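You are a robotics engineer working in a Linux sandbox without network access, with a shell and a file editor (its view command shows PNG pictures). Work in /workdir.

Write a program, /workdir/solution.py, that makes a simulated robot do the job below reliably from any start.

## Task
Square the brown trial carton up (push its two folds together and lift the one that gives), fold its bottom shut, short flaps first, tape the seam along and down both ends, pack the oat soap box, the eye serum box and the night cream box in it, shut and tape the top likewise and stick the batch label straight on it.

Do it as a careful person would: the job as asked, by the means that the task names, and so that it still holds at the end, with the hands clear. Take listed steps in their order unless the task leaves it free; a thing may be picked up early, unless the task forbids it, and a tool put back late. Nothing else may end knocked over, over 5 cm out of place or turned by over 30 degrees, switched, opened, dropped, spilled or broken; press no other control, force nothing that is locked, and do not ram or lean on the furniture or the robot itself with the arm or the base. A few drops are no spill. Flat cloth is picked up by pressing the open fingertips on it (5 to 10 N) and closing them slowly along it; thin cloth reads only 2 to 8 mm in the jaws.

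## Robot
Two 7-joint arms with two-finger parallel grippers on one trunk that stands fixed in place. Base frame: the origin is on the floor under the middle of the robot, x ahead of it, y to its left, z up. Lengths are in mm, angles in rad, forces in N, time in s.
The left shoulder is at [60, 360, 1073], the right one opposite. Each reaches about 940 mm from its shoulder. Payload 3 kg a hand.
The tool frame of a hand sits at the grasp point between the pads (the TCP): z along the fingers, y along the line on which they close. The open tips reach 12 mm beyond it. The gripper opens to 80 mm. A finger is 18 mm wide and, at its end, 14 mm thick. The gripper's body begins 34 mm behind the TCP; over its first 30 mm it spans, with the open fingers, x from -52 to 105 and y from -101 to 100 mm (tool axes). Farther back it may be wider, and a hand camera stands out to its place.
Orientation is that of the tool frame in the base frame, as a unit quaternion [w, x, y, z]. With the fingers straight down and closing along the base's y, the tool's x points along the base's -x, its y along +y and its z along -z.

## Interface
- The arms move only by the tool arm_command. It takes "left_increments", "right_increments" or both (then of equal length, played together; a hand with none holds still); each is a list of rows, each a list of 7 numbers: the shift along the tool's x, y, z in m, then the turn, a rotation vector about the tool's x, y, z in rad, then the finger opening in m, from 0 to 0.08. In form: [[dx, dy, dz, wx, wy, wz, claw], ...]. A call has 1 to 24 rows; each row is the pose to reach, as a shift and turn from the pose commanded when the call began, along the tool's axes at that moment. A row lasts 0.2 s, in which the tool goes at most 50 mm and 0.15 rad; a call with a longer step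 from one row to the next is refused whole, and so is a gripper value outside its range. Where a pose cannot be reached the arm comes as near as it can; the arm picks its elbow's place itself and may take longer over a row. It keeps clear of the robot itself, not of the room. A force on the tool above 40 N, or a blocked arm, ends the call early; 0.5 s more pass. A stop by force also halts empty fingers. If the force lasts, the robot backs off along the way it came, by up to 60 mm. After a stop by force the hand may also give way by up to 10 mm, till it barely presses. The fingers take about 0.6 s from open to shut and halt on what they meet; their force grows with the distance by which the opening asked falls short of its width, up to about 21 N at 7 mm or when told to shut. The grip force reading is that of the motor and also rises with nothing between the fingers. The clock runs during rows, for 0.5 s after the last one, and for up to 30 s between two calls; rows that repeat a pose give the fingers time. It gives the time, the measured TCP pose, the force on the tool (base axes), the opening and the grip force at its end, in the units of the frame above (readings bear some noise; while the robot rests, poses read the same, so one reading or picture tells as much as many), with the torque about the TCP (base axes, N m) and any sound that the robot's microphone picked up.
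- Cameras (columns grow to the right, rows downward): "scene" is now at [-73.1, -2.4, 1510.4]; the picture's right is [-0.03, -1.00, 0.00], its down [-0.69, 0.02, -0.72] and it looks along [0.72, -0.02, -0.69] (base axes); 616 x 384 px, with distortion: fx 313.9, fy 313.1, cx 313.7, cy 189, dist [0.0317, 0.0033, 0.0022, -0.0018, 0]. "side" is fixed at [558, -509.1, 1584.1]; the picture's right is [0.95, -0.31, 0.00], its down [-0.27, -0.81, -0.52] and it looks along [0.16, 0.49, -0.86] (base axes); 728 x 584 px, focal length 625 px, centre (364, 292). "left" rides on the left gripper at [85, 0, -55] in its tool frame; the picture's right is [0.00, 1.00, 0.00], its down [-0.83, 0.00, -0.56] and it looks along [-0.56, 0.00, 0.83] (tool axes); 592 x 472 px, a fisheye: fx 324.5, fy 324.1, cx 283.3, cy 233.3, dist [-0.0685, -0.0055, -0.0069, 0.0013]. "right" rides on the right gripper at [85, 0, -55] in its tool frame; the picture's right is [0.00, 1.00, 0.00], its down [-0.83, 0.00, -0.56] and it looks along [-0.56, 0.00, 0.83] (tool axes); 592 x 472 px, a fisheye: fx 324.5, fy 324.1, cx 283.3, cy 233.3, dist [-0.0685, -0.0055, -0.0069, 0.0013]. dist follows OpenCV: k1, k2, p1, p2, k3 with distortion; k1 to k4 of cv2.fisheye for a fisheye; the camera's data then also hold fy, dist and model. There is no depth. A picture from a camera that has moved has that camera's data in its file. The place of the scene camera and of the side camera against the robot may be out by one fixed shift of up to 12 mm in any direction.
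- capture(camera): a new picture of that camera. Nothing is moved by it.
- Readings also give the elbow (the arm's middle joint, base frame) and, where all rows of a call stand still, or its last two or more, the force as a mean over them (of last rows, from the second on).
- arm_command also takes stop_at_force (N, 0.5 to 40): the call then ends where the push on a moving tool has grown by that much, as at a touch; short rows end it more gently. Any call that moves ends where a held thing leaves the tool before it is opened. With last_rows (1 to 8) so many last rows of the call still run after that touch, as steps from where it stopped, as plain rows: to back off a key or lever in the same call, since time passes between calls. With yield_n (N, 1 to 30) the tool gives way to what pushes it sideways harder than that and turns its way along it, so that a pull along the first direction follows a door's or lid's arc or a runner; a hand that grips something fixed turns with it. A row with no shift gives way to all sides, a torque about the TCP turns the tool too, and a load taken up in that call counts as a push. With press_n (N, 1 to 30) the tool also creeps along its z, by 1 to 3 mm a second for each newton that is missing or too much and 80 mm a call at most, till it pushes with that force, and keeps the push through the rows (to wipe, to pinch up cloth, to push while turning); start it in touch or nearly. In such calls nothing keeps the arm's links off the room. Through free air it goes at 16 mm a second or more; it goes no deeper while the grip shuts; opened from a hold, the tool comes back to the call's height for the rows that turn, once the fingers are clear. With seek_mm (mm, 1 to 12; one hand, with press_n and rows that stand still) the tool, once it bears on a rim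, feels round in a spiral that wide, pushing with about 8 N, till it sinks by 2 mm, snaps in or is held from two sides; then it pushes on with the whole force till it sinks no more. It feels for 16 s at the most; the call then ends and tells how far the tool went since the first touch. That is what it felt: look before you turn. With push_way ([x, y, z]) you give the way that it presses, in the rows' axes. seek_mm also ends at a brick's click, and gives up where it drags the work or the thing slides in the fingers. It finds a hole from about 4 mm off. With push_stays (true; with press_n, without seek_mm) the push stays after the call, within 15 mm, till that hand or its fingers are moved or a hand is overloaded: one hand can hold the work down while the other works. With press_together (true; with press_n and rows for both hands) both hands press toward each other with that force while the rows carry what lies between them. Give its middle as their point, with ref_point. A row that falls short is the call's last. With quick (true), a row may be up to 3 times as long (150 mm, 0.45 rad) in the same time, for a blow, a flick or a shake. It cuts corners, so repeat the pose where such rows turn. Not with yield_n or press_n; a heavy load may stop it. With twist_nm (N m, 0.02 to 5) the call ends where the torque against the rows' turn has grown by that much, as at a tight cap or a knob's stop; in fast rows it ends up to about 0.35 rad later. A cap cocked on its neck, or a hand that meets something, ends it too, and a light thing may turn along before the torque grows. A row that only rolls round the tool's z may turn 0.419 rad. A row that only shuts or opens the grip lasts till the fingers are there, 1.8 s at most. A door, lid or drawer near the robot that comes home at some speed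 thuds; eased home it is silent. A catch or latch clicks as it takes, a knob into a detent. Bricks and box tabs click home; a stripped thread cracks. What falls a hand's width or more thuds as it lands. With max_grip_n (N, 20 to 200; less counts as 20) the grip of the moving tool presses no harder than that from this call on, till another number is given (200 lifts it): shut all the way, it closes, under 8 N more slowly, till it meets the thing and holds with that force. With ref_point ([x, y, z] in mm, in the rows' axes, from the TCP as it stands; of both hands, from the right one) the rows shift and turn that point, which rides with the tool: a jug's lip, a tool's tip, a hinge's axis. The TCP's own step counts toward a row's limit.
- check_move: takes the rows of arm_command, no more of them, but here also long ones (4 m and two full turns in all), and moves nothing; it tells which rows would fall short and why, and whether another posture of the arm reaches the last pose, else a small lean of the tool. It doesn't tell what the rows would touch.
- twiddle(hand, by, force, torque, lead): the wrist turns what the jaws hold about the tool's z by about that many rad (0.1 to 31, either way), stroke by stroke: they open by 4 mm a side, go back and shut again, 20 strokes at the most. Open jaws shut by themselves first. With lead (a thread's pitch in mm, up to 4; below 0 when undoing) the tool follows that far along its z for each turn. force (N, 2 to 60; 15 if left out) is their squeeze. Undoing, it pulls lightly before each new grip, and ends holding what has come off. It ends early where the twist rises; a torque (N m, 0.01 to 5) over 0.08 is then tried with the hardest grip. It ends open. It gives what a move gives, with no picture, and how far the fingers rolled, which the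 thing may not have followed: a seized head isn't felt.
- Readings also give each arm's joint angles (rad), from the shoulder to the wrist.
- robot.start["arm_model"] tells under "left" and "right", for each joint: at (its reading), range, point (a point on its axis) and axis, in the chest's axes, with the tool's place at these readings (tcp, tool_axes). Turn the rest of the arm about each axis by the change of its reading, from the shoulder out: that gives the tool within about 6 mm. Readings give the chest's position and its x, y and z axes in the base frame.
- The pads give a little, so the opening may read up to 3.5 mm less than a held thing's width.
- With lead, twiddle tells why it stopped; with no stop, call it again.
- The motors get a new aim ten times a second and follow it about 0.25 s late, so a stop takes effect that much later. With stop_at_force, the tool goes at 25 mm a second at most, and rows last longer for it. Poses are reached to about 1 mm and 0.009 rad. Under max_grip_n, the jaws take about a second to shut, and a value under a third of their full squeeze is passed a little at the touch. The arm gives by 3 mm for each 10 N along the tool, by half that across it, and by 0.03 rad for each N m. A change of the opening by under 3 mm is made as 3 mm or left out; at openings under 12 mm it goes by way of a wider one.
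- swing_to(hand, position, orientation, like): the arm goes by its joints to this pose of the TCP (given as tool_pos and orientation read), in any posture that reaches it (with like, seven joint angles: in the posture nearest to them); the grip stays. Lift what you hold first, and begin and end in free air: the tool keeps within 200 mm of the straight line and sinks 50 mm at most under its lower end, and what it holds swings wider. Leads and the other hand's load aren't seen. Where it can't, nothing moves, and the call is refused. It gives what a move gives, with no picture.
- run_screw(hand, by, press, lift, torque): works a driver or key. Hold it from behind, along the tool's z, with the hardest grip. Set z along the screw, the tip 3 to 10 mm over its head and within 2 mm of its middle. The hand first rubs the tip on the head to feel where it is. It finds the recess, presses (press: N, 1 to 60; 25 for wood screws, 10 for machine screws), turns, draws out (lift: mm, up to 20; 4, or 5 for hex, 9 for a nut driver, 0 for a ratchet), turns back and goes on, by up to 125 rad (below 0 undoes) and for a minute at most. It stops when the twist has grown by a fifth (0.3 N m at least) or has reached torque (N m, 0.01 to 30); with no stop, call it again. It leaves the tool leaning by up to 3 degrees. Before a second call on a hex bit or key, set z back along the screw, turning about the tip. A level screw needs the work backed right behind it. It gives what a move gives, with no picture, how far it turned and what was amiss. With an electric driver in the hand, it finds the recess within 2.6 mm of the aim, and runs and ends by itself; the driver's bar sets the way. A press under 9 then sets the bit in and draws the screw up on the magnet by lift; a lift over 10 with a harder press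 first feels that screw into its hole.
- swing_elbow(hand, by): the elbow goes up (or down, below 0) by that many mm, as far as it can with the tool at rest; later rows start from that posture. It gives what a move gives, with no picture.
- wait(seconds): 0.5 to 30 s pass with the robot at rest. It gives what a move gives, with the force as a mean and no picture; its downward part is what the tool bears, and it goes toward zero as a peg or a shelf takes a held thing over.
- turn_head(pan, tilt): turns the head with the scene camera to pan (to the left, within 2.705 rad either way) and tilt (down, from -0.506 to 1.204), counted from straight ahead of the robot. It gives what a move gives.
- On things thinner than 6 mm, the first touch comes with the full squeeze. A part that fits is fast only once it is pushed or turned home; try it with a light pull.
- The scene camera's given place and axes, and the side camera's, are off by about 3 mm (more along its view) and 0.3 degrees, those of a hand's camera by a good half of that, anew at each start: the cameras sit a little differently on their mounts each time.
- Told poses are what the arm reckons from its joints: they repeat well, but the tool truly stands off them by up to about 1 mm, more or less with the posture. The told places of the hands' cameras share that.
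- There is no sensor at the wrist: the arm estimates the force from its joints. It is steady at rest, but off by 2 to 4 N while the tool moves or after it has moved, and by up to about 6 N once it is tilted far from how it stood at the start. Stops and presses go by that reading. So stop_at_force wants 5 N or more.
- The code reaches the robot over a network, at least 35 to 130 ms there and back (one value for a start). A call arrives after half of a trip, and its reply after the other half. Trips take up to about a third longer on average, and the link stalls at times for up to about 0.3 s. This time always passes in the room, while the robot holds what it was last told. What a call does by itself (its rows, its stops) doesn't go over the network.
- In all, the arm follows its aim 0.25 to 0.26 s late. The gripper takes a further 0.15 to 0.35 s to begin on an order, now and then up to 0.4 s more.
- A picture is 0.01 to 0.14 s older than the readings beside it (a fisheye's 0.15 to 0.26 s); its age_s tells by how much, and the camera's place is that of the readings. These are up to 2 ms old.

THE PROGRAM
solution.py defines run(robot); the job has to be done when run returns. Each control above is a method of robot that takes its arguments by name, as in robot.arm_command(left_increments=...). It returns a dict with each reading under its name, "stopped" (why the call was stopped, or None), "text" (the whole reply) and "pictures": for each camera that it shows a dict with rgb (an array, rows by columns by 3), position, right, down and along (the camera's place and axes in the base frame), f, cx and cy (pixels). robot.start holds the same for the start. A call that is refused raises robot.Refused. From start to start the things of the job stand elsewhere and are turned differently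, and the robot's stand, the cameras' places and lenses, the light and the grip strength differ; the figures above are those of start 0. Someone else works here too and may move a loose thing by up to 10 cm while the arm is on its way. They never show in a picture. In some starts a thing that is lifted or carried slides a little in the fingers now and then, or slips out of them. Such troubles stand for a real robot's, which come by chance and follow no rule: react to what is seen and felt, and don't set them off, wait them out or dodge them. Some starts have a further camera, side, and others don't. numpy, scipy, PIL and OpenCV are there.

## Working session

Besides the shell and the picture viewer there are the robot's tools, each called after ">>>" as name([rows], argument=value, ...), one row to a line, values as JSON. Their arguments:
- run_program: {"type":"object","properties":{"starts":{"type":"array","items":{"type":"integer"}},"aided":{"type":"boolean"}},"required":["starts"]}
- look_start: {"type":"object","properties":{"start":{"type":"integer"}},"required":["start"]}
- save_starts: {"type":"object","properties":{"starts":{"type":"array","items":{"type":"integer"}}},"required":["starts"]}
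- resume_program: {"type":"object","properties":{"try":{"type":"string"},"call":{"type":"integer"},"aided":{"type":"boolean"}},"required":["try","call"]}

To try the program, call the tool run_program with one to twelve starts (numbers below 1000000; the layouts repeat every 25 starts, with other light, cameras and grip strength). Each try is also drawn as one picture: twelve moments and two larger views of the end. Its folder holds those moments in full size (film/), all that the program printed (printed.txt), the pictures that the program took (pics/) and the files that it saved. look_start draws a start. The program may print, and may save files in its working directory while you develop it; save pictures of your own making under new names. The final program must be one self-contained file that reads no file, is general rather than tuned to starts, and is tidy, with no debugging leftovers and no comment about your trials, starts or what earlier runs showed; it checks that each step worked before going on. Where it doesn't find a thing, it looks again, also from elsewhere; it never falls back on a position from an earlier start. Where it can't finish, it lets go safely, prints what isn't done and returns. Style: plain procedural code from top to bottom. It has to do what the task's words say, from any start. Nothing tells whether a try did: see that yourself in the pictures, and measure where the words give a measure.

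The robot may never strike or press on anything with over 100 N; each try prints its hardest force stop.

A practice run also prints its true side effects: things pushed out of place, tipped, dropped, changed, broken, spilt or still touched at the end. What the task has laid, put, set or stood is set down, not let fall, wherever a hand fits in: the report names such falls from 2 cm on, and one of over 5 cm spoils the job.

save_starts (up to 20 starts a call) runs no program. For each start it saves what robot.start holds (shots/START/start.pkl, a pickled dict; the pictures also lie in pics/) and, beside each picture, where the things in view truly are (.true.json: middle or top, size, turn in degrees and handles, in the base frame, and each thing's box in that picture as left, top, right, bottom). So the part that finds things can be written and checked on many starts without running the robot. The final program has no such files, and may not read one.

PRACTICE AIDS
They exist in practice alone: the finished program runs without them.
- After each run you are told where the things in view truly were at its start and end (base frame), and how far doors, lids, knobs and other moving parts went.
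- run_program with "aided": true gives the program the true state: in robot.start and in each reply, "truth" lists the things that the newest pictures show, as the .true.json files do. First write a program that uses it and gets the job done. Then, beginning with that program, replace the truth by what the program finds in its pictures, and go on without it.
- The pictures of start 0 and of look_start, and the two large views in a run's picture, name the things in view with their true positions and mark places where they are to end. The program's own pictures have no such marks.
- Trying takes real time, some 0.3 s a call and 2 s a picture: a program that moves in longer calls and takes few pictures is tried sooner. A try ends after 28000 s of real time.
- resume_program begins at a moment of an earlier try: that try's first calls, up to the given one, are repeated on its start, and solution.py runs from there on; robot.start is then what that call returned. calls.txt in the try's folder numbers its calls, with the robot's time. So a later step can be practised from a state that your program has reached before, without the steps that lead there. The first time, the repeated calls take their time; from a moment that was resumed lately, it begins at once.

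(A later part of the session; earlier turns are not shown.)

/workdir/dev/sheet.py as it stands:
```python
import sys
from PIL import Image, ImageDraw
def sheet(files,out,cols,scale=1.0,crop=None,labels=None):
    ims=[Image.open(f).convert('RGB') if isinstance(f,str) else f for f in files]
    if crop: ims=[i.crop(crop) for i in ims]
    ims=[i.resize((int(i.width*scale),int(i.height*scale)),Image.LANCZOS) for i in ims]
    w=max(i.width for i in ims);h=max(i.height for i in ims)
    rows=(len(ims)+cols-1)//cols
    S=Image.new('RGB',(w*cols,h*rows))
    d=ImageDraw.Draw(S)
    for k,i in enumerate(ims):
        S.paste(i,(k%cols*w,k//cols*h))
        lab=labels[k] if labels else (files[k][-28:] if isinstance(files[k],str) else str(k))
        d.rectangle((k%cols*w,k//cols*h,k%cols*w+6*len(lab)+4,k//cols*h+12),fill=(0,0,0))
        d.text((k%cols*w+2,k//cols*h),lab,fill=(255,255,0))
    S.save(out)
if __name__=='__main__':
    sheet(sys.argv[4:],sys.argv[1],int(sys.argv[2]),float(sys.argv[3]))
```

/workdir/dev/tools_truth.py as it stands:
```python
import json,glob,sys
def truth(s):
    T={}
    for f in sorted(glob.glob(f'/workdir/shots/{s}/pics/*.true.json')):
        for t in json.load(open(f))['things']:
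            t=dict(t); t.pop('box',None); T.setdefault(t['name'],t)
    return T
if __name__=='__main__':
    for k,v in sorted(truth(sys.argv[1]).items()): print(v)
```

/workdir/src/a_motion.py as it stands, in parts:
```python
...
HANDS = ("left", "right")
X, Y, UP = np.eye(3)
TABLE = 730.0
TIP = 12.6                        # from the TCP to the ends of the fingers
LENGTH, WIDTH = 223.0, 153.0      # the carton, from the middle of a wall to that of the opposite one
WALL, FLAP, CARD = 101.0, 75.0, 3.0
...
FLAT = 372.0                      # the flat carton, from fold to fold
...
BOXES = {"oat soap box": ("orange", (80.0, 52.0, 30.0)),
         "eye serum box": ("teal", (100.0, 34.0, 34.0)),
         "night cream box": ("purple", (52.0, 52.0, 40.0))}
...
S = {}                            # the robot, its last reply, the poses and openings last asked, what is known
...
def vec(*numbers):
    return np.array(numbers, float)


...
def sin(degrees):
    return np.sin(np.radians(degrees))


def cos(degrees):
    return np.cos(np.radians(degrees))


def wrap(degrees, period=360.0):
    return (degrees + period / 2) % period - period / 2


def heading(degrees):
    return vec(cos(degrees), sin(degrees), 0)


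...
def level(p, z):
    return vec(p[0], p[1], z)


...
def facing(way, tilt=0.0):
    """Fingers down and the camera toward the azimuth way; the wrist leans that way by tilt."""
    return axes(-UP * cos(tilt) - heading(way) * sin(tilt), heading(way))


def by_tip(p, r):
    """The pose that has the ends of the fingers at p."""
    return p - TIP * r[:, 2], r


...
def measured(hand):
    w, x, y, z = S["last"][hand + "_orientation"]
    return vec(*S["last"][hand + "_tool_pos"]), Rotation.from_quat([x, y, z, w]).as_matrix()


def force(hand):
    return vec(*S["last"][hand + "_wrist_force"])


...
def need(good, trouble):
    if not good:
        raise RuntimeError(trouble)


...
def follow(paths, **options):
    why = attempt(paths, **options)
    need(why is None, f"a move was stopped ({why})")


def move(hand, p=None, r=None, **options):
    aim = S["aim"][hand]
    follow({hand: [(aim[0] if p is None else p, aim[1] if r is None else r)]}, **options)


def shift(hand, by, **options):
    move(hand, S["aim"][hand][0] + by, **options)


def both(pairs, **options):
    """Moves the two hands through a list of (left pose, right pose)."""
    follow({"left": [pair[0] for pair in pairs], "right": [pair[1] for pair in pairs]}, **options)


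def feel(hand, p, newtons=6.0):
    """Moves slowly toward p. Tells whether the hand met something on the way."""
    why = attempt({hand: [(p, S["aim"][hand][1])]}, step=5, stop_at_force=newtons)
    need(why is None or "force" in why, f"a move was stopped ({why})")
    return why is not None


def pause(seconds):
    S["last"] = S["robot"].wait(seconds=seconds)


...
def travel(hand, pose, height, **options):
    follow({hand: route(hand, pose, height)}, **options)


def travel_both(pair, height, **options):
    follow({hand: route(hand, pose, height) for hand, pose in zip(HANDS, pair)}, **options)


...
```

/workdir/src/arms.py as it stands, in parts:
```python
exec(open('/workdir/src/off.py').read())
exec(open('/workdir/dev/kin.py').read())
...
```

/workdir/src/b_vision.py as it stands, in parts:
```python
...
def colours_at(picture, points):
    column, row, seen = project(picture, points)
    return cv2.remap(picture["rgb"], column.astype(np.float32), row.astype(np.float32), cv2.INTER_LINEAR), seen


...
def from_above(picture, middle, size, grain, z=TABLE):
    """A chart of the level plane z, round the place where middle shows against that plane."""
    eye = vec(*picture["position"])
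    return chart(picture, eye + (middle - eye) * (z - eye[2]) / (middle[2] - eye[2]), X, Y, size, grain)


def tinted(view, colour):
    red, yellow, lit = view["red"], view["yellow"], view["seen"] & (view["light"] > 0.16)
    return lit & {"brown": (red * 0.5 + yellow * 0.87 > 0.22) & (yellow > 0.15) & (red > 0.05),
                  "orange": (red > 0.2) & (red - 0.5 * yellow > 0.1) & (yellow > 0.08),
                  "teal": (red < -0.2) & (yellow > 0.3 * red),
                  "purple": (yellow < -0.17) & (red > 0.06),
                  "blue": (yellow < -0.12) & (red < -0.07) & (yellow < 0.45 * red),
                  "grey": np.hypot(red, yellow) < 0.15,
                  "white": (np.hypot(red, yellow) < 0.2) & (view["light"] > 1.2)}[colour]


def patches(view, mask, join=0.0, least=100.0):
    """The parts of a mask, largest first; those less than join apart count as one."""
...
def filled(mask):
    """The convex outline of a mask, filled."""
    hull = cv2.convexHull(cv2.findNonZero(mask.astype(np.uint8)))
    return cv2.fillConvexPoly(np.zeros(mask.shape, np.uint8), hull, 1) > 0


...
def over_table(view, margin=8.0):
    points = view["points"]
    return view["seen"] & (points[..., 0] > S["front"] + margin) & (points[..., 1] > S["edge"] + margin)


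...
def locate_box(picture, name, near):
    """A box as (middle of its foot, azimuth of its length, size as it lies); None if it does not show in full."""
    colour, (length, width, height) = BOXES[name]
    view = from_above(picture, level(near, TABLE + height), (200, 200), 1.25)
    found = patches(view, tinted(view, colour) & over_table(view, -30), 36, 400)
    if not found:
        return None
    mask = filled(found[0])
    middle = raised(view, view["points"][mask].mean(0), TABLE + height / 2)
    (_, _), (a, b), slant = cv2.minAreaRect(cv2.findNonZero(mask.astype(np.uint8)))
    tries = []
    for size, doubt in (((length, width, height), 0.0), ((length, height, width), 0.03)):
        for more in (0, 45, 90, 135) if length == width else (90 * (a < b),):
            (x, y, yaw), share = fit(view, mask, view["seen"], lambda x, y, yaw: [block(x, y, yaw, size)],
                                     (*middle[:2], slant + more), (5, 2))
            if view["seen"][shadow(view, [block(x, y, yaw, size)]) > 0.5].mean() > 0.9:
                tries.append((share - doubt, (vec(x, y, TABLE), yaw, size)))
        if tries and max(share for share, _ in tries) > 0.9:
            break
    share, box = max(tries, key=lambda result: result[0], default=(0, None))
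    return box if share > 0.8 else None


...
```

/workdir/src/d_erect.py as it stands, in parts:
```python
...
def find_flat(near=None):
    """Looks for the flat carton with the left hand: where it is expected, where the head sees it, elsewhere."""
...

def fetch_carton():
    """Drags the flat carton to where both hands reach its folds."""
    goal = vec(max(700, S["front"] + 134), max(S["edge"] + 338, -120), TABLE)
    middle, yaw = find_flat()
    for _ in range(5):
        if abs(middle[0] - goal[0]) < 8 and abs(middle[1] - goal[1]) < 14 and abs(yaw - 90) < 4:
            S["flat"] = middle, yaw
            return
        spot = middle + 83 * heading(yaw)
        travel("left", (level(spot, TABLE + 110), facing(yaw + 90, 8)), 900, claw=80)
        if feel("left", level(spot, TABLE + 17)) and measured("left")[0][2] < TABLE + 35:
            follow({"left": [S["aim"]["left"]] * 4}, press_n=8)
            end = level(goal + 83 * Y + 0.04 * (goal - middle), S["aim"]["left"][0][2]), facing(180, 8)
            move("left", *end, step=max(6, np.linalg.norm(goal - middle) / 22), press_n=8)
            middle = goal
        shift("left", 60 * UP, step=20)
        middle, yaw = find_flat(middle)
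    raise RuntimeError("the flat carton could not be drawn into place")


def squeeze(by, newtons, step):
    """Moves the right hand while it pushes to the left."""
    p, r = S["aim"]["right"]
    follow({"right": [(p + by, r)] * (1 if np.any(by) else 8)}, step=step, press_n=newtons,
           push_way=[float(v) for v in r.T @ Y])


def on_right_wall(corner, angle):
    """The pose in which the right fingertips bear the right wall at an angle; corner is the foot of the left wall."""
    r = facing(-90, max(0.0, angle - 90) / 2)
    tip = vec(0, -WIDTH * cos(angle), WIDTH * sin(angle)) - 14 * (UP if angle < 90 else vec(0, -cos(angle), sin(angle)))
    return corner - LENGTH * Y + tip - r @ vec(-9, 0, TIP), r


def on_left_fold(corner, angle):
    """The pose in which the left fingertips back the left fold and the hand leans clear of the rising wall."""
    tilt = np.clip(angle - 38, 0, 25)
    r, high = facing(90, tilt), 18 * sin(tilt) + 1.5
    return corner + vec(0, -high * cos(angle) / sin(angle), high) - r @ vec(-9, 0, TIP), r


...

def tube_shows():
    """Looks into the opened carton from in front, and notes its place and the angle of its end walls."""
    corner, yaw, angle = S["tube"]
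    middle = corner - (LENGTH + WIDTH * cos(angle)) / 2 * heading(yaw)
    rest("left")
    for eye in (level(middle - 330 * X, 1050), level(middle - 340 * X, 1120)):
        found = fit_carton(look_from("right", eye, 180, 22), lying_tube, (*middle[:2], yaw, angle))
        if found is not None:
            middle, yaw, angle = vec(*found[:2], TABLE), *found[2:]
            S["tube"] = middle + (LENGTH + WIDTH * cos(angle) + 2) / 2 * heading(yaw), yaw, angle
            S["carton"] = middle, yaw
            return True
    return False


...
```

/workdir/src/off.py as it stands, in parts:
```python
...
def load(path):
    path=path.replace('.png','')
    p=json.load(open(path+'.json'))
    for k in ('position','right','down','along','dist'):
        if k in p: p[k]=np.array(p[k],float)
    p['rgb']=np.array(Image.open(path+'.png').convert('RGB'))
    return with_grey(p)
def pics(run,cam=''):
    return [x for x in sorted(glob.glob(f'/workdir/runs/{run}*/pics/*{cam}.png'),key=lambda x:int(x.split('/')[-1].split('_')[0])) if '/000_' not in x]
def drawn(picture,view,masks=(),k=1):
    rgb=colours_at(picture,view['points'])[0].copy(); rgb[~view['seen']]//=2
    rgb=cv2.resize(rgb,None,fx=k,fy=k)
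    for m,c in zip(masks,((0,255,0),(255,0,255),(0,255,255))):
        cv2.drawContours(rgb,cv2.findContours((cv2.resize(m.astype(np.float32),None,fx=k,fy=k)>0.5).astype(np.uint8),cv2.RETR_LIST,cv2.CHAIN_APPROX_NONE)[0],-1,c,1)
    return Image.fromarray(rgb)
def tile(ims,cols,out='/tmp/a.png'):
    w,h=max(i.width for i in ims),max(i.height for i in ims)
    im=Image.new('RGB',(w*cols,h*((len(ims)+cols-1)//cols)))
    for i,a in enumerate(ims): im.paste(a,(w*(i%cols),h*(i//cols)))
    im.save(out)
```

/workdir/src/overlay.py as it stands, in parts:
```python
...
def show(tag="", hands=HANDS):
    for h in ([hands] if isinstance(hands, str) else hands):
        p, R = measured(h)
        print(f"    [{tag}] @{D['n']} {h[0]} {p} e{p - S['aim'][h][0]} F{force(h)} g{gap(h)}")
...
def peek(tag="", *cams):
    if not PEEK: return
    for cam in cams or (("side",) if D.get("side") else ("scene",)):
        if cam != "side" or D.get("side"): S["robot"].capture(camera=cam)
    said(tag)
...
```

```bash
cd /workdir; head -40 runs/057_start0/log.txt; ls runs/057_start0 runs/057_start0/pics | head -70; cat runs/057_start7/joints.txt | sed -n 85,110p
```

```text
STEP 0 find the table @0 t=0
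   table 556.0 -575.0
STEP 1 set the boxes aside @5 t=6
    box oat soap box None true ([609.0, -346.0, 745.0], 164.0, 0)
    box oat soap box None true ([609.0, -346.0, 745.0], 164.0, 0)
    box oat soap box (array([ 603.8, -346. ]), 163, 52.0) true ([609.0, -346.0, 745.0], 164.0, 0)
    box eye serum box (array([ 822., -208.]), 38, 34.0) true ([826.0, -206.0, 747.0], -142.0, 0)
    box night cream box (array([ 748.6, -374.6]), 122, 52.0) true ([751.0, -374.0, 750.0], -60.0, 0)
> take_box @23 t=28
    box night cream box (array([ 748.9, -376.7]), 120, 52.0) true ([751.0, -374.0, 750.0], -60.0, 0)
    park night cream box [ 748.9 -376.7  761. ] lean [  0.   0. -57.] -> [ 711. -513.  730.]
    box night cream box (array([ 710.7, -515. ]), 90, 52.0) true ([714.0, -514.0, 750.0], -90.0, 0)
> take_box @36 t=49
    box oat soap box None true ([609.0, -346.0, 745.0], 164.0, 0)
    box oat soap box None true ([609.0, -346.0, 745.0], 164.0, 0)
    box oat soap box None true ([609.0, -346.0, 745.0], 164.0, 0)
    box oat soap box None true ([609.0, -346.0, 745.0], 164.0, 0)
    box oat soap box (array([ 603.7, -346. ]), 163, 52.0) true ([609.0, -346.0, 745.0], 164.0, 0)
> take_box @53 t=68
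    box eye serum box (array([ 824.1, -208.6]), 37, 34.0) true ([826.0, -206.0, 747.0], -142.0, 0)
    box eye serum box None true ([917.0, -230.0, 747.0], -148.0, 0)
    box eye serum box (array([ 913.8, -232.5]), 30, 34.0) true ([917.0, -230.0, 747.0], -148.0, 0)
> take_box @66 t=87
    box oat soap box None true ([609.0, -346.0, 745.0], 164.0, 0)
    box oat soap box None true ([609.0, -346.0, 745.0], 164.0, 0)
    box oat soap box (array([ 598.3, -346. ]), 163, 52.0) true ([609.0, -346.0, 745.0], 164.0, 0)
> take_box @74 t=96
    box eye serum box (array([ 912.1, -233.5]), 32, 34.0) true ([917.0, -230.0, 747.0], -148.0, 0)
    park eye serum box [ 890.9 -246.7  758. ] lean [ 24.2  15.1 -49.4] -> [ 911. -513.  730.]
    box eye serum box None true ([918.0, -514.0, 747.0], -180.0, 0)
    box eye serum box (array([ 914.3, -515.1]), 0, 34.0) true ([918.0, -514.0, 747.0], -180.0, 0)
> take_box @90 t=122
    box oat soap box None true ([609.0, -346.0, 745.0], 164.0, 0)
    box oat soap box None true ([609.0, -346.0, 745.0], 164.0, 0)
    box oat soap box None true ([609.0, -346.0, 745.0], 164.0, 0)
    box oat soap box None true ([609.0, -346.0, 745.0], 164.0, 0)
    box oat soap box (array([ 604., -346.]), 163, 52.0) true ([609.0, -346.0, 745.0], 164.0, 0)
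> take_box @107 t=142
    box oat soap box None true ([609.0, -346.0, 745.0], 164.0, 0)
    box oat soap box None true ([609.0, -346.0, 745.0], 164.0, 0)
runs/057_start0:
calls.txt
film
film.png
joints.txt
log.txt
pics
printed.txt
solution.py
state.pkl

runs/057_start0/pics:
000_left.json
000_left.png
000_right.json
000_right.png
000_scene.json
000_scene.png
000_side.json
000_side.png
006_scene.json
006_scene.png
009_right.json
009_right.png
013_scene.json
013_scene.png
016_right.json
016_right.png
020_right.json
020_right.png
023_right.json
023_right.png
027_right.json
027_right.png
031_right.json
031_right.png
044_right.json
044_right.png
047_right.json
047_right.png
050_right.json
050_right.png
053_right.json
053_right.png
057_scene.json
057_scene.png
060_right.json
060_right.png
064_right.json
064_right.png
068_right.json
068_right.png
077_right.json
077_right.png
080_right.json
080_right.png
084_right.json
084_right.png
086_right.json
086_right.png
090_right.json
090_right.png
093_right.json
093_right.png
106_right.json
106_right.png
110_right.json
110_right.png
113_right.json
113_right.png
113 wait [ 658.7  -27.3 1055.5] [27 32  8 76 -5 73 35] [ 264  242 1299] | [ 519.8 -430.  1080. ] [ -9 -14   0 133   0  61  -9] [  61 -360 1400]
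115 arm_command [702.   -1.6 836. ] [ 28  47   3  85 -10  43  41] [ 312  221 1228] | [ 519.8 -430.  1080. ] [ -9 -14   0 133   0  61  -9] [  61 -360 1400]
116 arm_command [701.3  -1.3 756.7] [ 29  56   2  82 -11  37  42] [ 329  211 1182] | [ 519.8 -429.9 1080. ] [ -9 -14   0 133   0  61  -9] [  61 -360 1400]
117 arm_command [701.5  -1.6 755.9] [ 28  56   2  82 -10  36  42] [ 330  212 1182] | [ 519.7 -429.9 1080.1] [ -9 -14   0 133   0  61  -9] [  61 -360 1400]
118 arm_command [701.3  -1.3 755.8] [ 27  56   3  83 -11  35  38] [ 331  216 1183] | [ 519.8 -430.  1080. ] [ -9 -14   0 133   0  61  -9] [  61 -360 1400]
119 arm_command [699.5  -0.8 811.1] [ 27  49   3  86 -11  39  38] [ 318  221 1218] | [ 520.  -429.9 1079.9] [ -9 -14   0 133   0  61  -9] [  61 -360 1400]
120 arm_command [ 659.   -27.2 1056.3] [28 32  7 75 -4 74 35] [ 265  240 1298] | [ 519.8 -430.  1080. ] [ -9 -14   0 133   0  61  -9] [  61 -360 1400]
121 wait [ 659.3  -27.  1056.4] [28 32  7 75 -4 74 35] [ 265  240 1298] | [ 519.8 -430.  1080. ] [ -9 -14   0 133   0  61  -9] [  61 -360 1400]
123 arm_command [698.1  -0.5 836.9] [ 28  46   2  86 -10  42  41] [ 310  222 1232] | [ 519.6 -429.9 1080.1] [ -9 -14   0 133   0  61  -9] [  61 -360 1400]
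124 arm_command [698.4   0.3 756.8] [ 29  55   1  83 -10  36  42] [ 328  210 1185] | [ 519.8 -429.9 1080. ] [ -9 -14   0 133   0  61  -9] [  61 -360 1400]
125 arm_command [698.5   0.5 756. ] [ 28  55   2  83 -10  36  41] [ 328  211 1185] | [ 519.7 -429.9 1080.1] [ -9 -14   0 133   0  61  -9] [  61 -360 1400]
126 arm_command [700.7  -0.1 756. ] [ 28  56   3  83 -11  35  38] [ 331  214 1184] | [ 519.7 -430.  1080.1] [ -9 -14   0 133   0  61  -9] [  61 -360 1400]
127 arm_command [699.3  -0.9 813. ] [ 28  49   3  86 -10  39  37] [ 317  221 1219] | [ 520.1 -429.9 1079.9] [ -9 -14   0 133   0  61  -9] [  61 -360 1400]
128 arm_command [ 659.   -26.9 1057.5] [28 31  7 76 -4 73 35] [ 262  242 1300] | [ 519.9 -429.9 1080. ] [ -9 -14   0 133   0  61  -9] [  61 -360 1400]
129 wait [ 659.2  -26.8 1057.4] [28 31  7 76 -4 73 35] [ 262  242 1300] | [ 519.9 -430.  1080. ] [ -9 -14   0 133   0  61  -9] [  61 -360 1400]
131 arm_command [696.7  -2.1 837.8] [ 29  46   2  87 -10  41  41] [ 308  221 1234] | [ 520.  -430.  1079.9] [ -9 -14   0 133   0  61  -9] [  61 -360 1400]
132 arm_command [697.7  -1.9 756.2] [ 29  55   1  83 -10  35  41] [ 327  210 1185] | [ 519.9 -429.9 1080. ] [ -9 -14   0 133   0  61  -9] [  61 -360 1400]
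133 arm_command [697.1  -1.5 755.8] [ 29  55   2  84 -10  35  41] [ 328  211 1186] | [ 519.7 -429.9 1080.1] [ -9 -14   0 133   0  61  -9] [  61 -360 1400]
134 arm_command [700.4  -1.7 755.9] [ 28  56   3  83 -10  35  37] [ 330  213 1183] | [ 519.6 -430.  1080.1] [ -9 -14   0 133   0  61  -9] [  61 -360 1400]
135 arm_command [700.2  -1.1 811.3] [ 28  49   3  85 -10  39  37] [ 317  220 1218] | [ 520.  -430.  1079.9] [ -9 -14   0 133   0  61  -9] [  61 -360 1400]
136 arm_command [ 659.9  -26.7 1055.4] [28 32  6 76 -4 73 35] [ 263  240 1299] | [ 519.8 -429.9 1080. ] [ -9 -14   0 133   0  61  -9] [  61 -360 1400]
137 wait [ 660.1  -26.7 1055.2] [28 32  6 76 -4 73 35] [ 263  240 1299] | [ 519.8 -429.9 1080. ] [ -9 -14   0 133   0  61  -9] [  61 -360 1400]
139 arm_command [697.6  -0.8 836.5] [29 46  2 86 -9 41 41] [ 309  220 1232] | [ 519.7 -429.9 1080.1] [ -9 -14   0 133   0  61  -9] [  61 -360 1400]
140 arm_command [697.9  -0.4 756.7] [ 29  55   1  83 -10  36  41] [ 327  209 1185] | [ 519.8 -429.9 1080. ] [ -9 -14   0 133   0  61  -9] [  61 -360 1400]
141 arm_command [698.2  -0.2 756.3] [ 29  55   1  83 -10  35  41] [ 327  210 1185] | [ 519.7 -429.9 1080.1] [ -9 -14   0 133   0  61  -9] [  61 -360 1400]
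142 arm_command [700.2  -0.6 755.9] [ 28  56   2  83 -10  35  38] [ 330  213 1184] | [ 519.7 -430.  1080. ] [ -9 -14   0 133   0  61  -9] [  61 -360 1400]
```

```bash
cd /workdir/src; cat > /tmp/t.py <<'E'
exec(open('/workdir/src/off.py').read())
S['front'],S['edge']=556,-575
ims=[]
for n in ('009','016','020','023'):
    p=load(f'/workdir/runs/057_start0/pics/{n}_right.png')
    view=from_above(p, vec(609,-346,760),(200,200),1.25)
    m=tinted(view,'orange')&over_table(view,-30)
    f=patches(view,m,36,400)
    print(n,len(f),locate_box(p,'oat soap box',vec(609,-346,730)))
    ims.append(drawn(p,view,[m]+([filled(f[0])] if f else []),1.5))
tile(ims,2)
E
python3 /tmp/t.py
```

```text
009 1 None
016 1 None
020 1 (array([ 603.9, -346. ,  730. ]), np.float64(163.43232317574487), (80.0, 52.0, 30.0))
023 0 None
```

View /tmp/a.png

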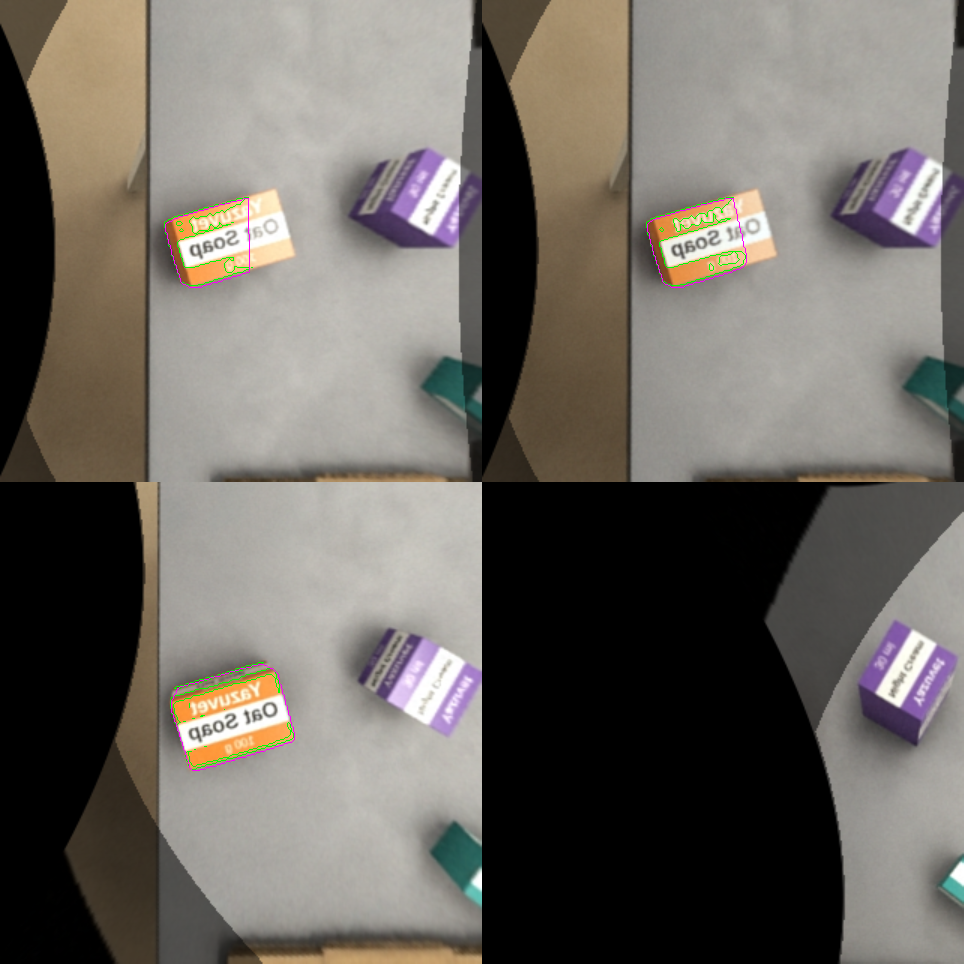

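```bash
cd /workdir/src; cat > /tmp/t.py <<'E'
exec(open('/workdir/src/off.py').read())
np.set_printoptions(precision=2)
S['front'],S['edge']=556,-575
p=load(f'/workdir/runs/057_start0/pics/009_right.png')
print(p['grey'])
view=from_above(p, vec(609,-346,760),(200,200),1.25)
rgb=colours_at(p,view['points'])[0]
for (x,y) in ((270,198),(280,252),(200,272),(240,262),(260,258),(100,100),(100,250),(400,478),(300,300),(165,240)):
    c,r=int(x/1.5),int(y/1.5)
    print(x,y,rgb[r,c],view['red'][r,c],view['yellow'][r,c],view['light'][r,c])
E
python3 /tmp/t.py; ls /workdir/shots | tr '\n' ' '; ls /workdir/dev
```

```text
[183. 181. 175.]
270 198 [253 236 194] 0.05820636262690216 0.1560815020298673 1.2626691254444395
280 252 [255 230 185] 0.09391241476059306 0.18311460078708378 1.2304560986379351
200 272 [255 163  83] 0.4320548903066554 0.6279275480129076 0.9204573399039199
240 262 [250 218 170] 0.10667796562539454 0.1960954451923322 1.195475249200203
260 258 [255 220 173] 0.136356591411502 0.20358939519776717 1.1921485773200873
100 100 [180 155 121] 0.12849768779265938 0.21551628169503956 0.845040371850314
100 250 [131 111  86] 0.1533998980656614 0.2162866592934716 0.6062073837930324
400 478 [144 117  82] 0.1862960015481807 0.2945482044490761 0.6527798963113235
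300 300 [182 182 175] -0.0021532539287871908 -0.0013211031895725334 1.0002319455026185
165 240 [73 68 65] 0.08529357774771129 0.032781610136591616 0.39369143192121325
0 1 10 11 12 13 14 15 16 17 18 19 2 20 21 22 23 24 25 26 27 28 29 3 4 5 6 7 8 9 base.py
cam.py
devlib.py
e1.py
e10.py
e11.py
e12.py
e2.py
e3.py
e4.py
e5.py
e6.py
e7.py
e8.py
e9.py
kin.py
mk.sh
offline.py
sheet.py
tools_truth.py
```

```bash
cd /workdir/src; python3 - <<'E'
import re
s=open('d_erect.py').read()
a=s.index('def fetch_carton'); b=s.index('def tube_shows')
new='''def fetch_carton():
    """Drags the flat carton to where both hands reach its folds."""
    goal = vec(max(700, S["front"] + 134), max(S["edge"] + 338, -120), TABLE)
    middle, yaw = find_flat()
    for k in range(5):
        if abs(middle[0] - goal[0]) < 8 + k and abs(middle[1] - goal[1]) < 14 + k and abs(yaw - 90) < 4 + k:
            S["flat"] = middle, yaw
            return
        spot = middle + 83 * heading(yaw)
        travel("left", (level(spot, TABLE + 110), facing(yaw + 90, 8)), 900, claw=80)
        if feel("left", level(spot, TABLE + 17)) and measured("left")[0][2] < TABLE + 35:
            follow({"left": [S["aim"]["left"]] * 4}, press_n=8)
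            end = level(goal + 83 * Y + 0.04 * (goal - middle), S["aim"]["left"][0][2])
            move("left", end, facing(180 + np.clip(90 - yaw, -4, 4), 8),
                 step=max(6, np.linalg.norm(goal - middle) / 22), press_n=8)
            middle = goal
        shift("left", 60 * UP, step=20)
        middle, yaw = find_flat(middle)
    raise RuntimeError("the flat carton could not be drawn into place")


def squeeze(way, inward, up, newtons, step):
    """Moves the right hand while it pushes along a way."""
    p, r = S["aim"]["right"]
    follow({"right": [(p + inward * way + up * UP, r)] * (1 if up else 8)}, step=step, press_n=newtons,
           push_way=[float(v) for v in r.T @ way])


def on_right_wall(angle):
    """The pose in which the right fingertips bear the right wall at an angle."""
    corner, yaw, _ = S["tube"]
    r, out = facing(yaw + 180, max(0.0, angle - 90) / 2), -heading(yaw)
    wall = out * cos(angle) + UP * sin(angle)
    return corner + LENGTH * out + WIDTH * wall - 14 * (UP if angle < 90 else wall) - r @ vec(-9, 0, TIP), r


def on_left_fold(angle):
    """The pose in which the left fingertips back the left fold and the hand leans clear of the rising wall."""
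    corner, yaw, _ = S["tube"]
    tilt = np.clip(angle - 38, 0, 25)
    r, high = facing(yaw, tilt), 18 * sin(tilt) + 1.5
    return corner + high * (UP - heading(yaw) * cos(angle) / sin(angle)) - r @ vec(-9, 0, TIP), r


def pop_open():
    """Pushes the two folds together and lifts the right one, which gives."""
    middle, yaw = S["flat"]
    way = heading(yaw)

    def apart():
        return (measured("left")[0] - measured("right")[0]) @ way
    outside = [(level(middle + (FLAT / 2 + 24) * heading(side), TABLE + 40), facing(side)) for side in (yaw, yaw + 180)]
    travel_both([(p + 60 * UP, r) for p, r in outside], 900, claw=44)
    both([outside], step=15)
    for hand, (p, _) in zip(HANDS, outside):
        need(feel(hand, level(p, TABLE + 5), 5) and measured(hand)[0][2] < TABLE + 17, "no room beside the carton")
    show("table")  #DEV
    (left, r), (right, s) = S["aim"]["left"], S["aim"]["right"]
    both([((left - 21 * way + 0.5 * UP, r), (right + 15 * way + 2.5 * UP, s))], step=4)
    show("in")  #DEV
    for newtons in (14, 28):
        squeeze(way, 0, 0, newtons, 2)
    show("pressed"); peek()  #DEV
    need(abs(apart() - FLAT - 18) < 12, "the folds are not between the hands")
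    for stage in ((0, 26, 28, 2), (4, 26, 28, 2), (8, 21, 12, 3), (8, 21, 12, 3)):
        squeeze(way, *stage)
        show("lift"); peek()  #DEV
    need(apart() < FLAT - 4, "the carton did not open")
    S["tube"] = middle + ((measured("left")[0] - middle) @ way - 11) * way, yaw, 25.0
    both([(on_left_fold(angle), on_right_wall(angle)) for angle in range(44, 67, 4)], step=8)
    pause(4)
    show("held"); peek()  #DEV
    follow({"right": [on_right_wall(angle) for angle in range(60, 15, -5)]}, step=12)
    show("let"); peek()  #DEV
    shift("right", -15 * way)
    shift("left", 25 * way + 10 * UP, step=10)
    print("    tube", S["tube"]); peek()  #DEV


def bend_square():
    """Holds the carton by its lowest flap and bends the walls past upright, so that they spring back square."""
    corner, yaw, angle = S["tube"]
    near, r = heading(yaw + 90), facing(yaw + 90, 56)
    hold = by_tip(corner + (WALL / 2 + FLAP - 14) * near - 110 * heading(yaw) + 22 * UP, r)[0]
    travel("left", (hold + 50 * near + 30 * UP, r), 920, claw=0)
    follow({"left": [(hold + 25 * near, r), (hold, r)]}, step=10)
    need(feel("left", hold - 22 * UP), "the lowest flap was not met")
    shift("left", -9 * UP, step=3)
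    show("flap", "left"); peek()  #DEV
    follow({"right": [on_right_wall(a) for a in np.arange(angle - 5, 126, 5)]}, step=8)
    show("125"); peek()  #DEV
    idle = force("right")
    for most in range(128, 146, 2):
        follow({"right": [on_right_wall(most)]}, step=4)
        show(f"{most}", "right")  #DEV
        if np.linalg.norm(force("right") - idle) > 7:
            break
    peek()  #DEV
    pause(10)
    follow({"right": [on_right_wall(a) for a in np.arange(most, 74, -5)]}, step=15)
    S["tube"] = corner, yaw, 90.0
    peek("let")  #DEV
    follow({"left": [(hold, r), (hold + 50 * near + 10 * UP, r)]}, step=10)
    shift("right", 80 * UP - 30 * heading(yaw))
    peek("free")  #DEV


'''
open('d_erect.py','w').write(s[:a]+new+s[b:])
s=open('b_vision.py').read()
s=s.replace('''    found = patches(view, tinted(view, colour) & over_table(view, -30), 36, 400)
    if not found:
        return None
    mask = filled(found[0])
''','''    found = patches(view, tinted(view, colour) & over_table(view, -30), 36, 300)
    if not found:
        return None
    parts = cv2.connectedComponents((found[0] | tinted(view, "pale")).astype(np.uint8))[1]
    mask = filled(np.isin(parts, parts[found[0]]))
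''')
s=s.replace('''                  "grey": np''','''                  "pale": (np.hypot(red, yellow) > 0.09) & (view["light"] > 1.05),
                  "grey": np''')
open('b_vision.py','w').write(s)
E
cat > /tmp/t.py <<'E'
exec(open('/workdir/src/off.py').read())
for run,fe in (('057_start0',(556,-575)),('057_start7',(541,-422))):
    S['front'],S['edge']=fe
    T=pickle.load(open(f'/workdir/runs/{run}/state.pkl','rb'))[2]
    for n,cam,d in T:
        if cam!='right': continue
        p=load(f'/workdir/runs/{run}/pics/{n:03d}_right.png')
        out=[]
        for name in BOXES:
            if name in d:
                c=vec(*d[name]['centre'])
                b=locate_box(p,name,c)
                out.append(name[:3]+' '+('None' if b is None else f"{(b[0]-c)[:2]} {wrap(b[1]-d[name]['yaw'],90):.0f}"))
        print(run,n,out)
E
python3 /tmp/t.py
```

```text
Traceback (most recent call last):
  File "/tmp/t.py", line 7, in <module>
    p=load(f'/workdir/runs/{run}/pics/{n:03d}_right.png')
  File "<string>", line 11, in load
FileNotFoundError: [Errno 2] No such file or directory: '/workdir/runs/057_start0/pics/008_right.json'
```

```bash
cd /workdir/src; sed -i 's/{n:03d}/{n+1:03d}/' /tmp/t.py; python3 /tmp/t.py
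```

```text
057_start0 8 ['oat [-4.9 -1.8] -1', 'eye None', 'nig None']Traceback (most recent call last):
  File "/tmp/t.py", line 7, in <module>
    p=load(f'/workdir/runs/{run}/pics/{n+1:03d}_right.png')
  File "<string>", line 11, in load
FileNotFoundError: [Errno 2] No such file or directory: '/workdir/runs/057_start0/pics/015_right.json'
```

```bash
cd /workdir/src; cat >> off.py <<'E'
def shots(run,cam):
    """(picture, truth) of a run's own captures with one camera, for runs from scratch"""
    T=[(n,d) for n,c,d in pickle.load(open(glob.glob(f'/workdir/runs/{run}*/state.pkl')[0],'rb'))[2] if c==cam]
    P=pics(run,cam); assert len(P)==len(T),(len(P),len(T))
    for f,(n,d) in zip(P,T): yield n,load(f),d
E
cat > /tmp/t.py <<'E'
exec(open('/workdir/src/off.py').read())
for run,fe in (('057_start0',(556,-575)),('057_start7',(541,-422))):
    S['front'],S['edge']=fe
    for n,p,d in shots(run,'right'):
        out=[]
        for name in BOXES:
            if name in d:
                c=vec(*d[name]['centre'])
                b=locate_box(p,name,c)
                out.append(name[:3]+' '+('None' if b is None else f"{(b[0]-c)[:2]} {wrap(b[1]-d[name]['yaw'],90):.0f}"))
        print(run,n,np.round(p['position']),out)
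E
python3 /tmp/t.py
```

```text
057_start0 8 [ 508. -338.  996.] ['oat [-4.9 -1.8] -1', 'eye None', 'nig None']
057_start0 14 [ 509. -339.  996.] ['oat [-4.9 -1.7] -1', 'eye None', 'nig None']
057_start0 17 [ 574. -456.  996.] ['oat [-5.1 -0. ] -1', 'eye [-5.2  0.7] -1', 'nig [-3.9 -0.6] -0']
057_start0 20 [ 735. -216.  996.] ['oat None', 'eye [-3.7 -2.2] -1', 'nig [-5.2 -3.9] -0']
057_start0 23 [ 659. -369.  996.] ['oat None', 'eye [-4.5  0.2] -1', 'nig [-2.3 -1.1] 1']
057_start0 26 [ 676. -420.  927.] ['oat None', 'eye None', 'nig [-2.  -2.6] -0']
057_start0 36 [ 625. -514.  927.] ['oat None', 'eye None', 'nig [-3.3 -1.4] 0']
057_start0 39 [ 521. -323.  917.] ['oat [-4.8 -0.7] -2', 'eye None', 'nig None']
057_start0 41 [ 521. -323.  917.] ['oat [-4.7 -0.7] -2', 'eye None', 'nig None']
057_start0 44 [ 518. -347.  996.] ['oat [-5.  -1.5] -0', 'eye None', 'nig [-2.4 -3.1] 1']
057_start0 50 [ 509. -339.  995.] ['oat [-4.8 -1.9] -1', 'eye None', 'nig [-2.5 -2.6] 0']
057_start0 53 [ 574. -456.  996.] ['oat [-5.3 -0.1] -1', 'eye [-6.   0.4] -0', 'nig [-4.2 -2.1] 1']
057_start0 56 [ 753. -261.  921.] ['oat None', 'eye [-2.  -2.7] -1', 'nig None']
057_start0 63 [ 756. -261.  921.] ['oat None', 'eye None', 'nig None']
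057_start0 66 [ 738. -210.  996.] ['oat None', 'eye [-2.8 -3.1] -2', 'nig None']
057_start0 69 [ 521. -322.  917.] ['oat [-4.6 -0.8] -2', 'eye None', 'nig None']
057_start0 71 [ 521. -322.  917.] ['oat [-4.6 -0.8] -2', 'eye None', 'nig None']
057_start0 74 [ 518. -347.  996.] ['oat [-5.1 -1.8] -2', 'eye None', 'nig [-2.6 -3.1] 1']
057_start0 77 [ 756. -324.  859.] ['oat None', 'eye [-4.6 -3.6] -0', 'nig None']
057_start0 87 [ 729. -514.  857.] ['oat None', 'eye None', 'nig None']
057_start0 90 [ 747. -500.  996.] ['oat None', 'eye [-3.2 -1.5] -0', 'nig None']
057_start0 93 [ 517. -322.  917.] ['oat [-5.1 -1.1] -2', 'eye None', 'nig None']
057_start0 95 [ 517. -322.  917.] ['oat [-4.6 -0.9] -2', 'eye None', 'nig None']
057_start0 98 [ 512. -347.  996.] ['oat [-5. -2.] -2', 'eye None', 'nig [-2.7 -2.6] 0']
057_start0 104 [ 509. -339.  996.] ['oat [-4.8 -1.7] -1', 'eye None', 'nig [-2.4 -2.6] 1']
057_start0 107 [ 574. -456.  996.] ['oat [-5.   0.1] -0', 'eye None', 'nig [-3.6 -2.3] 1']
057_start0 110 [ 521. -323.  917.] ['oat [-4.5 -0.8] -2', 'eye None', 'nig None']
057_start0 112 [ 522. -323.  917.] ['oat [-4.4 -0.8] -2', 'eye None', 'nig None']
057_start0 115 [ 518. -347.  996.] ['oat [-4.9 -1.5] -1', 'eye None', 'nig [-2.7 -2.3] 1']
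057_start0 118 [ 516. -321.  917.] ['oat [-4.9 -0.6] -2', 'eye None', 'nig None']
057_start0 120 [ 516. -321.  917.] ['oat [-4.8 -0.7] -2', 'eye None', 'nig None']
057_start0 123 [ 512. -347.  996.] ['oat [-5.  -1.7] -1', 'eye None', 'nig [-2.6 -2.7] 0']
057_start0 129 [ 509. -339.  996.] ['oat [-4.9 -1.8] -1', 'eye None', 'nig [-2.5 -2.7] 0']
057_start0 132 [ 574. -456.  996.] ['oat [-5.2  0. ] -0', 'eye None', 'nig [-3.6 -2.3] 1']
057_start0 135 [ 521. -323.  917.] ['oat [-4.6 -0.8] -2', 'eye None', 'nig None']
057_start0 137 [ 521. -323.  917.] ['oat [-4.3 -0.4] -1', 'eye None', 'nig None']
057_start0 140 [ 519. -325.  917.] ['oat [-3.9 -0.7] -0', 'eye None', 'nig None']
057_start0 142 [ 519. -325.  917.] ['oat [-4.3 -1.2] -1', 'eye None', 'nig None']
057_start0 145 [ 517. -344.  996.] ['oat [-4.9 -1.8] -1', 'eye None', 'nig [-2.6 -2.5] -0']
057_start0 151 [ 509. -340.  996.] ['oat [-5.  -1.9] -1', 'eye None', 'nig [-2.4 -2.9] 1']
057_start0 154 [ 574. -456.  996.] ['oat [-5.2 -0. ] -0', 'eye None', 'nig [-4.2 -2.3] 1']
057_start0 157 [ 520. -323.  917.] ['oat [-4.9 -0.7] -2', 'eye None', 'nig None']
057_start0 159 [ 520. -323.  917.] ['oat [-4.9 -0.7] -2', 'eye None', 'nig None']
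057_start0 162 [ 518. -347.  996.] ['oat [-4.8 -1.5] -1', 'eye None', 'nig [-2.6 -2.5] 0']
057_start0 165 [ 516. -322.  917.] ['oat [-4.9 -0.8] -2', 'eye None', 'nig None']
057_start0 167 [ 516. -322.  917.] ['oat [-5.  -0.7] -2', 'eye None', 'nig None']
057_start0 170 [ 513. -347.  996.] ['oat [-4.8 -1.6] -1', 'eye None', 'nig [-2.6 -2.5] 0']
057_start7 8 [ 516. -225.  996.] ['oat [0.6 2.2] -0', 'eye None', 'nig [0.1 1.3] -0']
057_start7 14 [ 516. -226.  996.] ['oat [0.6 2.4] -0', 'eye None', 'nig [0.1 1.3] -1']
057_start7 17 [ 574. -301.  996.] ['oat [1.6 4.3] 0', 'eye None', 'nig [0.7 3.1] -0']
057_start7 20 [ 729. -171.  995.] ['oat None', 'eye [0.3 1.3] 0', 'nig None']
057_start7 23 [ 526. -119.  996.] ['oat [-0.1  1.5] -1', 'eye None', 'nig [0.7 1.1] -0']
057_start7 26 [ 554. -186.  917.] ['oat [-0.1  1.4] -1', 'eye None', 'nig [0.4 1.4] 1']
057_start7 28 [ 554. -186.  917.] ['oat [0.  1.4] -1', 'eye None', 'nig [0.2 1.4] 1']
057_start7 31 [ 542. -230.  996.] ['oat [0.3 2.4] -0', 'eye None', 'nig [0.  2.4] 0']
057_start7 34 [ 818. -302.  884.] ['oat None', 'eye [1.  3.5] -0', 'nig [-1.8  5.5] -3']
057_start7 44 [ 639. -358.  859.] ['oat None', 'eye None', 'nig None']
057_start7 47 [ 710. -358.  996.] ['oat None', 'eye [0.3 1.5] -1', 'nig None']
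057_start7 50 [ 558. -163.  927.] ['oat [1. 2.] -1', 'eye None', 'nig [1.  1.9] 0']
057_start7 60 [ 610. -359.  925.] ['oat [1.9 2.1] 1', 'eye None', 'nig [0.1 1.5] -1']
057_start7 63 [ 552. -187.  916.] ['oat [0.3 1.4] -1', 'eye None', 'nig None']
057_start7 65 [ 552. -187.  916.] ['oat [0.3 1.5] -0', 'eye None', 'nig None']
057_start7 68 [ 540. -231.  996.] ['oat [0.5 2.3] -0', 'eye None', 'nig [-0.2  1.6] 1']
057_start7 71 [ 550. -186.  917.] ['oat [-0.   1.4] -1', 'eye None', 'nig None']
057_start7 73 [ 550. -186.  916.] ['oat [-0.2  1.5] -1', 'eye None', 'nig None']
057_start7 76 [ 538. -230.  996.] ['oat [0.6 2.2] -0', 'eye None', 'nig [-0.2  1.6] 1']
057_start7 79 [ 551. -186.  917.] ['oat [-0.1  1.5] -1', 'eye None', 'nig None']
057_start7 81 [ 551. -186.  917.] ['oat [-0.1  1.4] -1', 'eye None', 'nig None']
057_start7 84 [ 539. -231.  995.] ['oat [0.6 2.3] -1', 'eye None', 'nig [-0.2  1.5] 1']
057_start7 87 [ 694. -275.  917.] ['oat [0.8 3.2] 0', 'eye None', 'nig None']
057_start7 98 [ 520. -358.  917.] ['oat [0.7 1.9] -1', 'eye None', 'nig None']
```

```bash
cd /workdir/src; nproc; free -g | head -2; ./mk.py dev ''
```

```text
2
               total        used        free      shared  buff/cache   available
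Mem:               3           0           3           0           0           3
```

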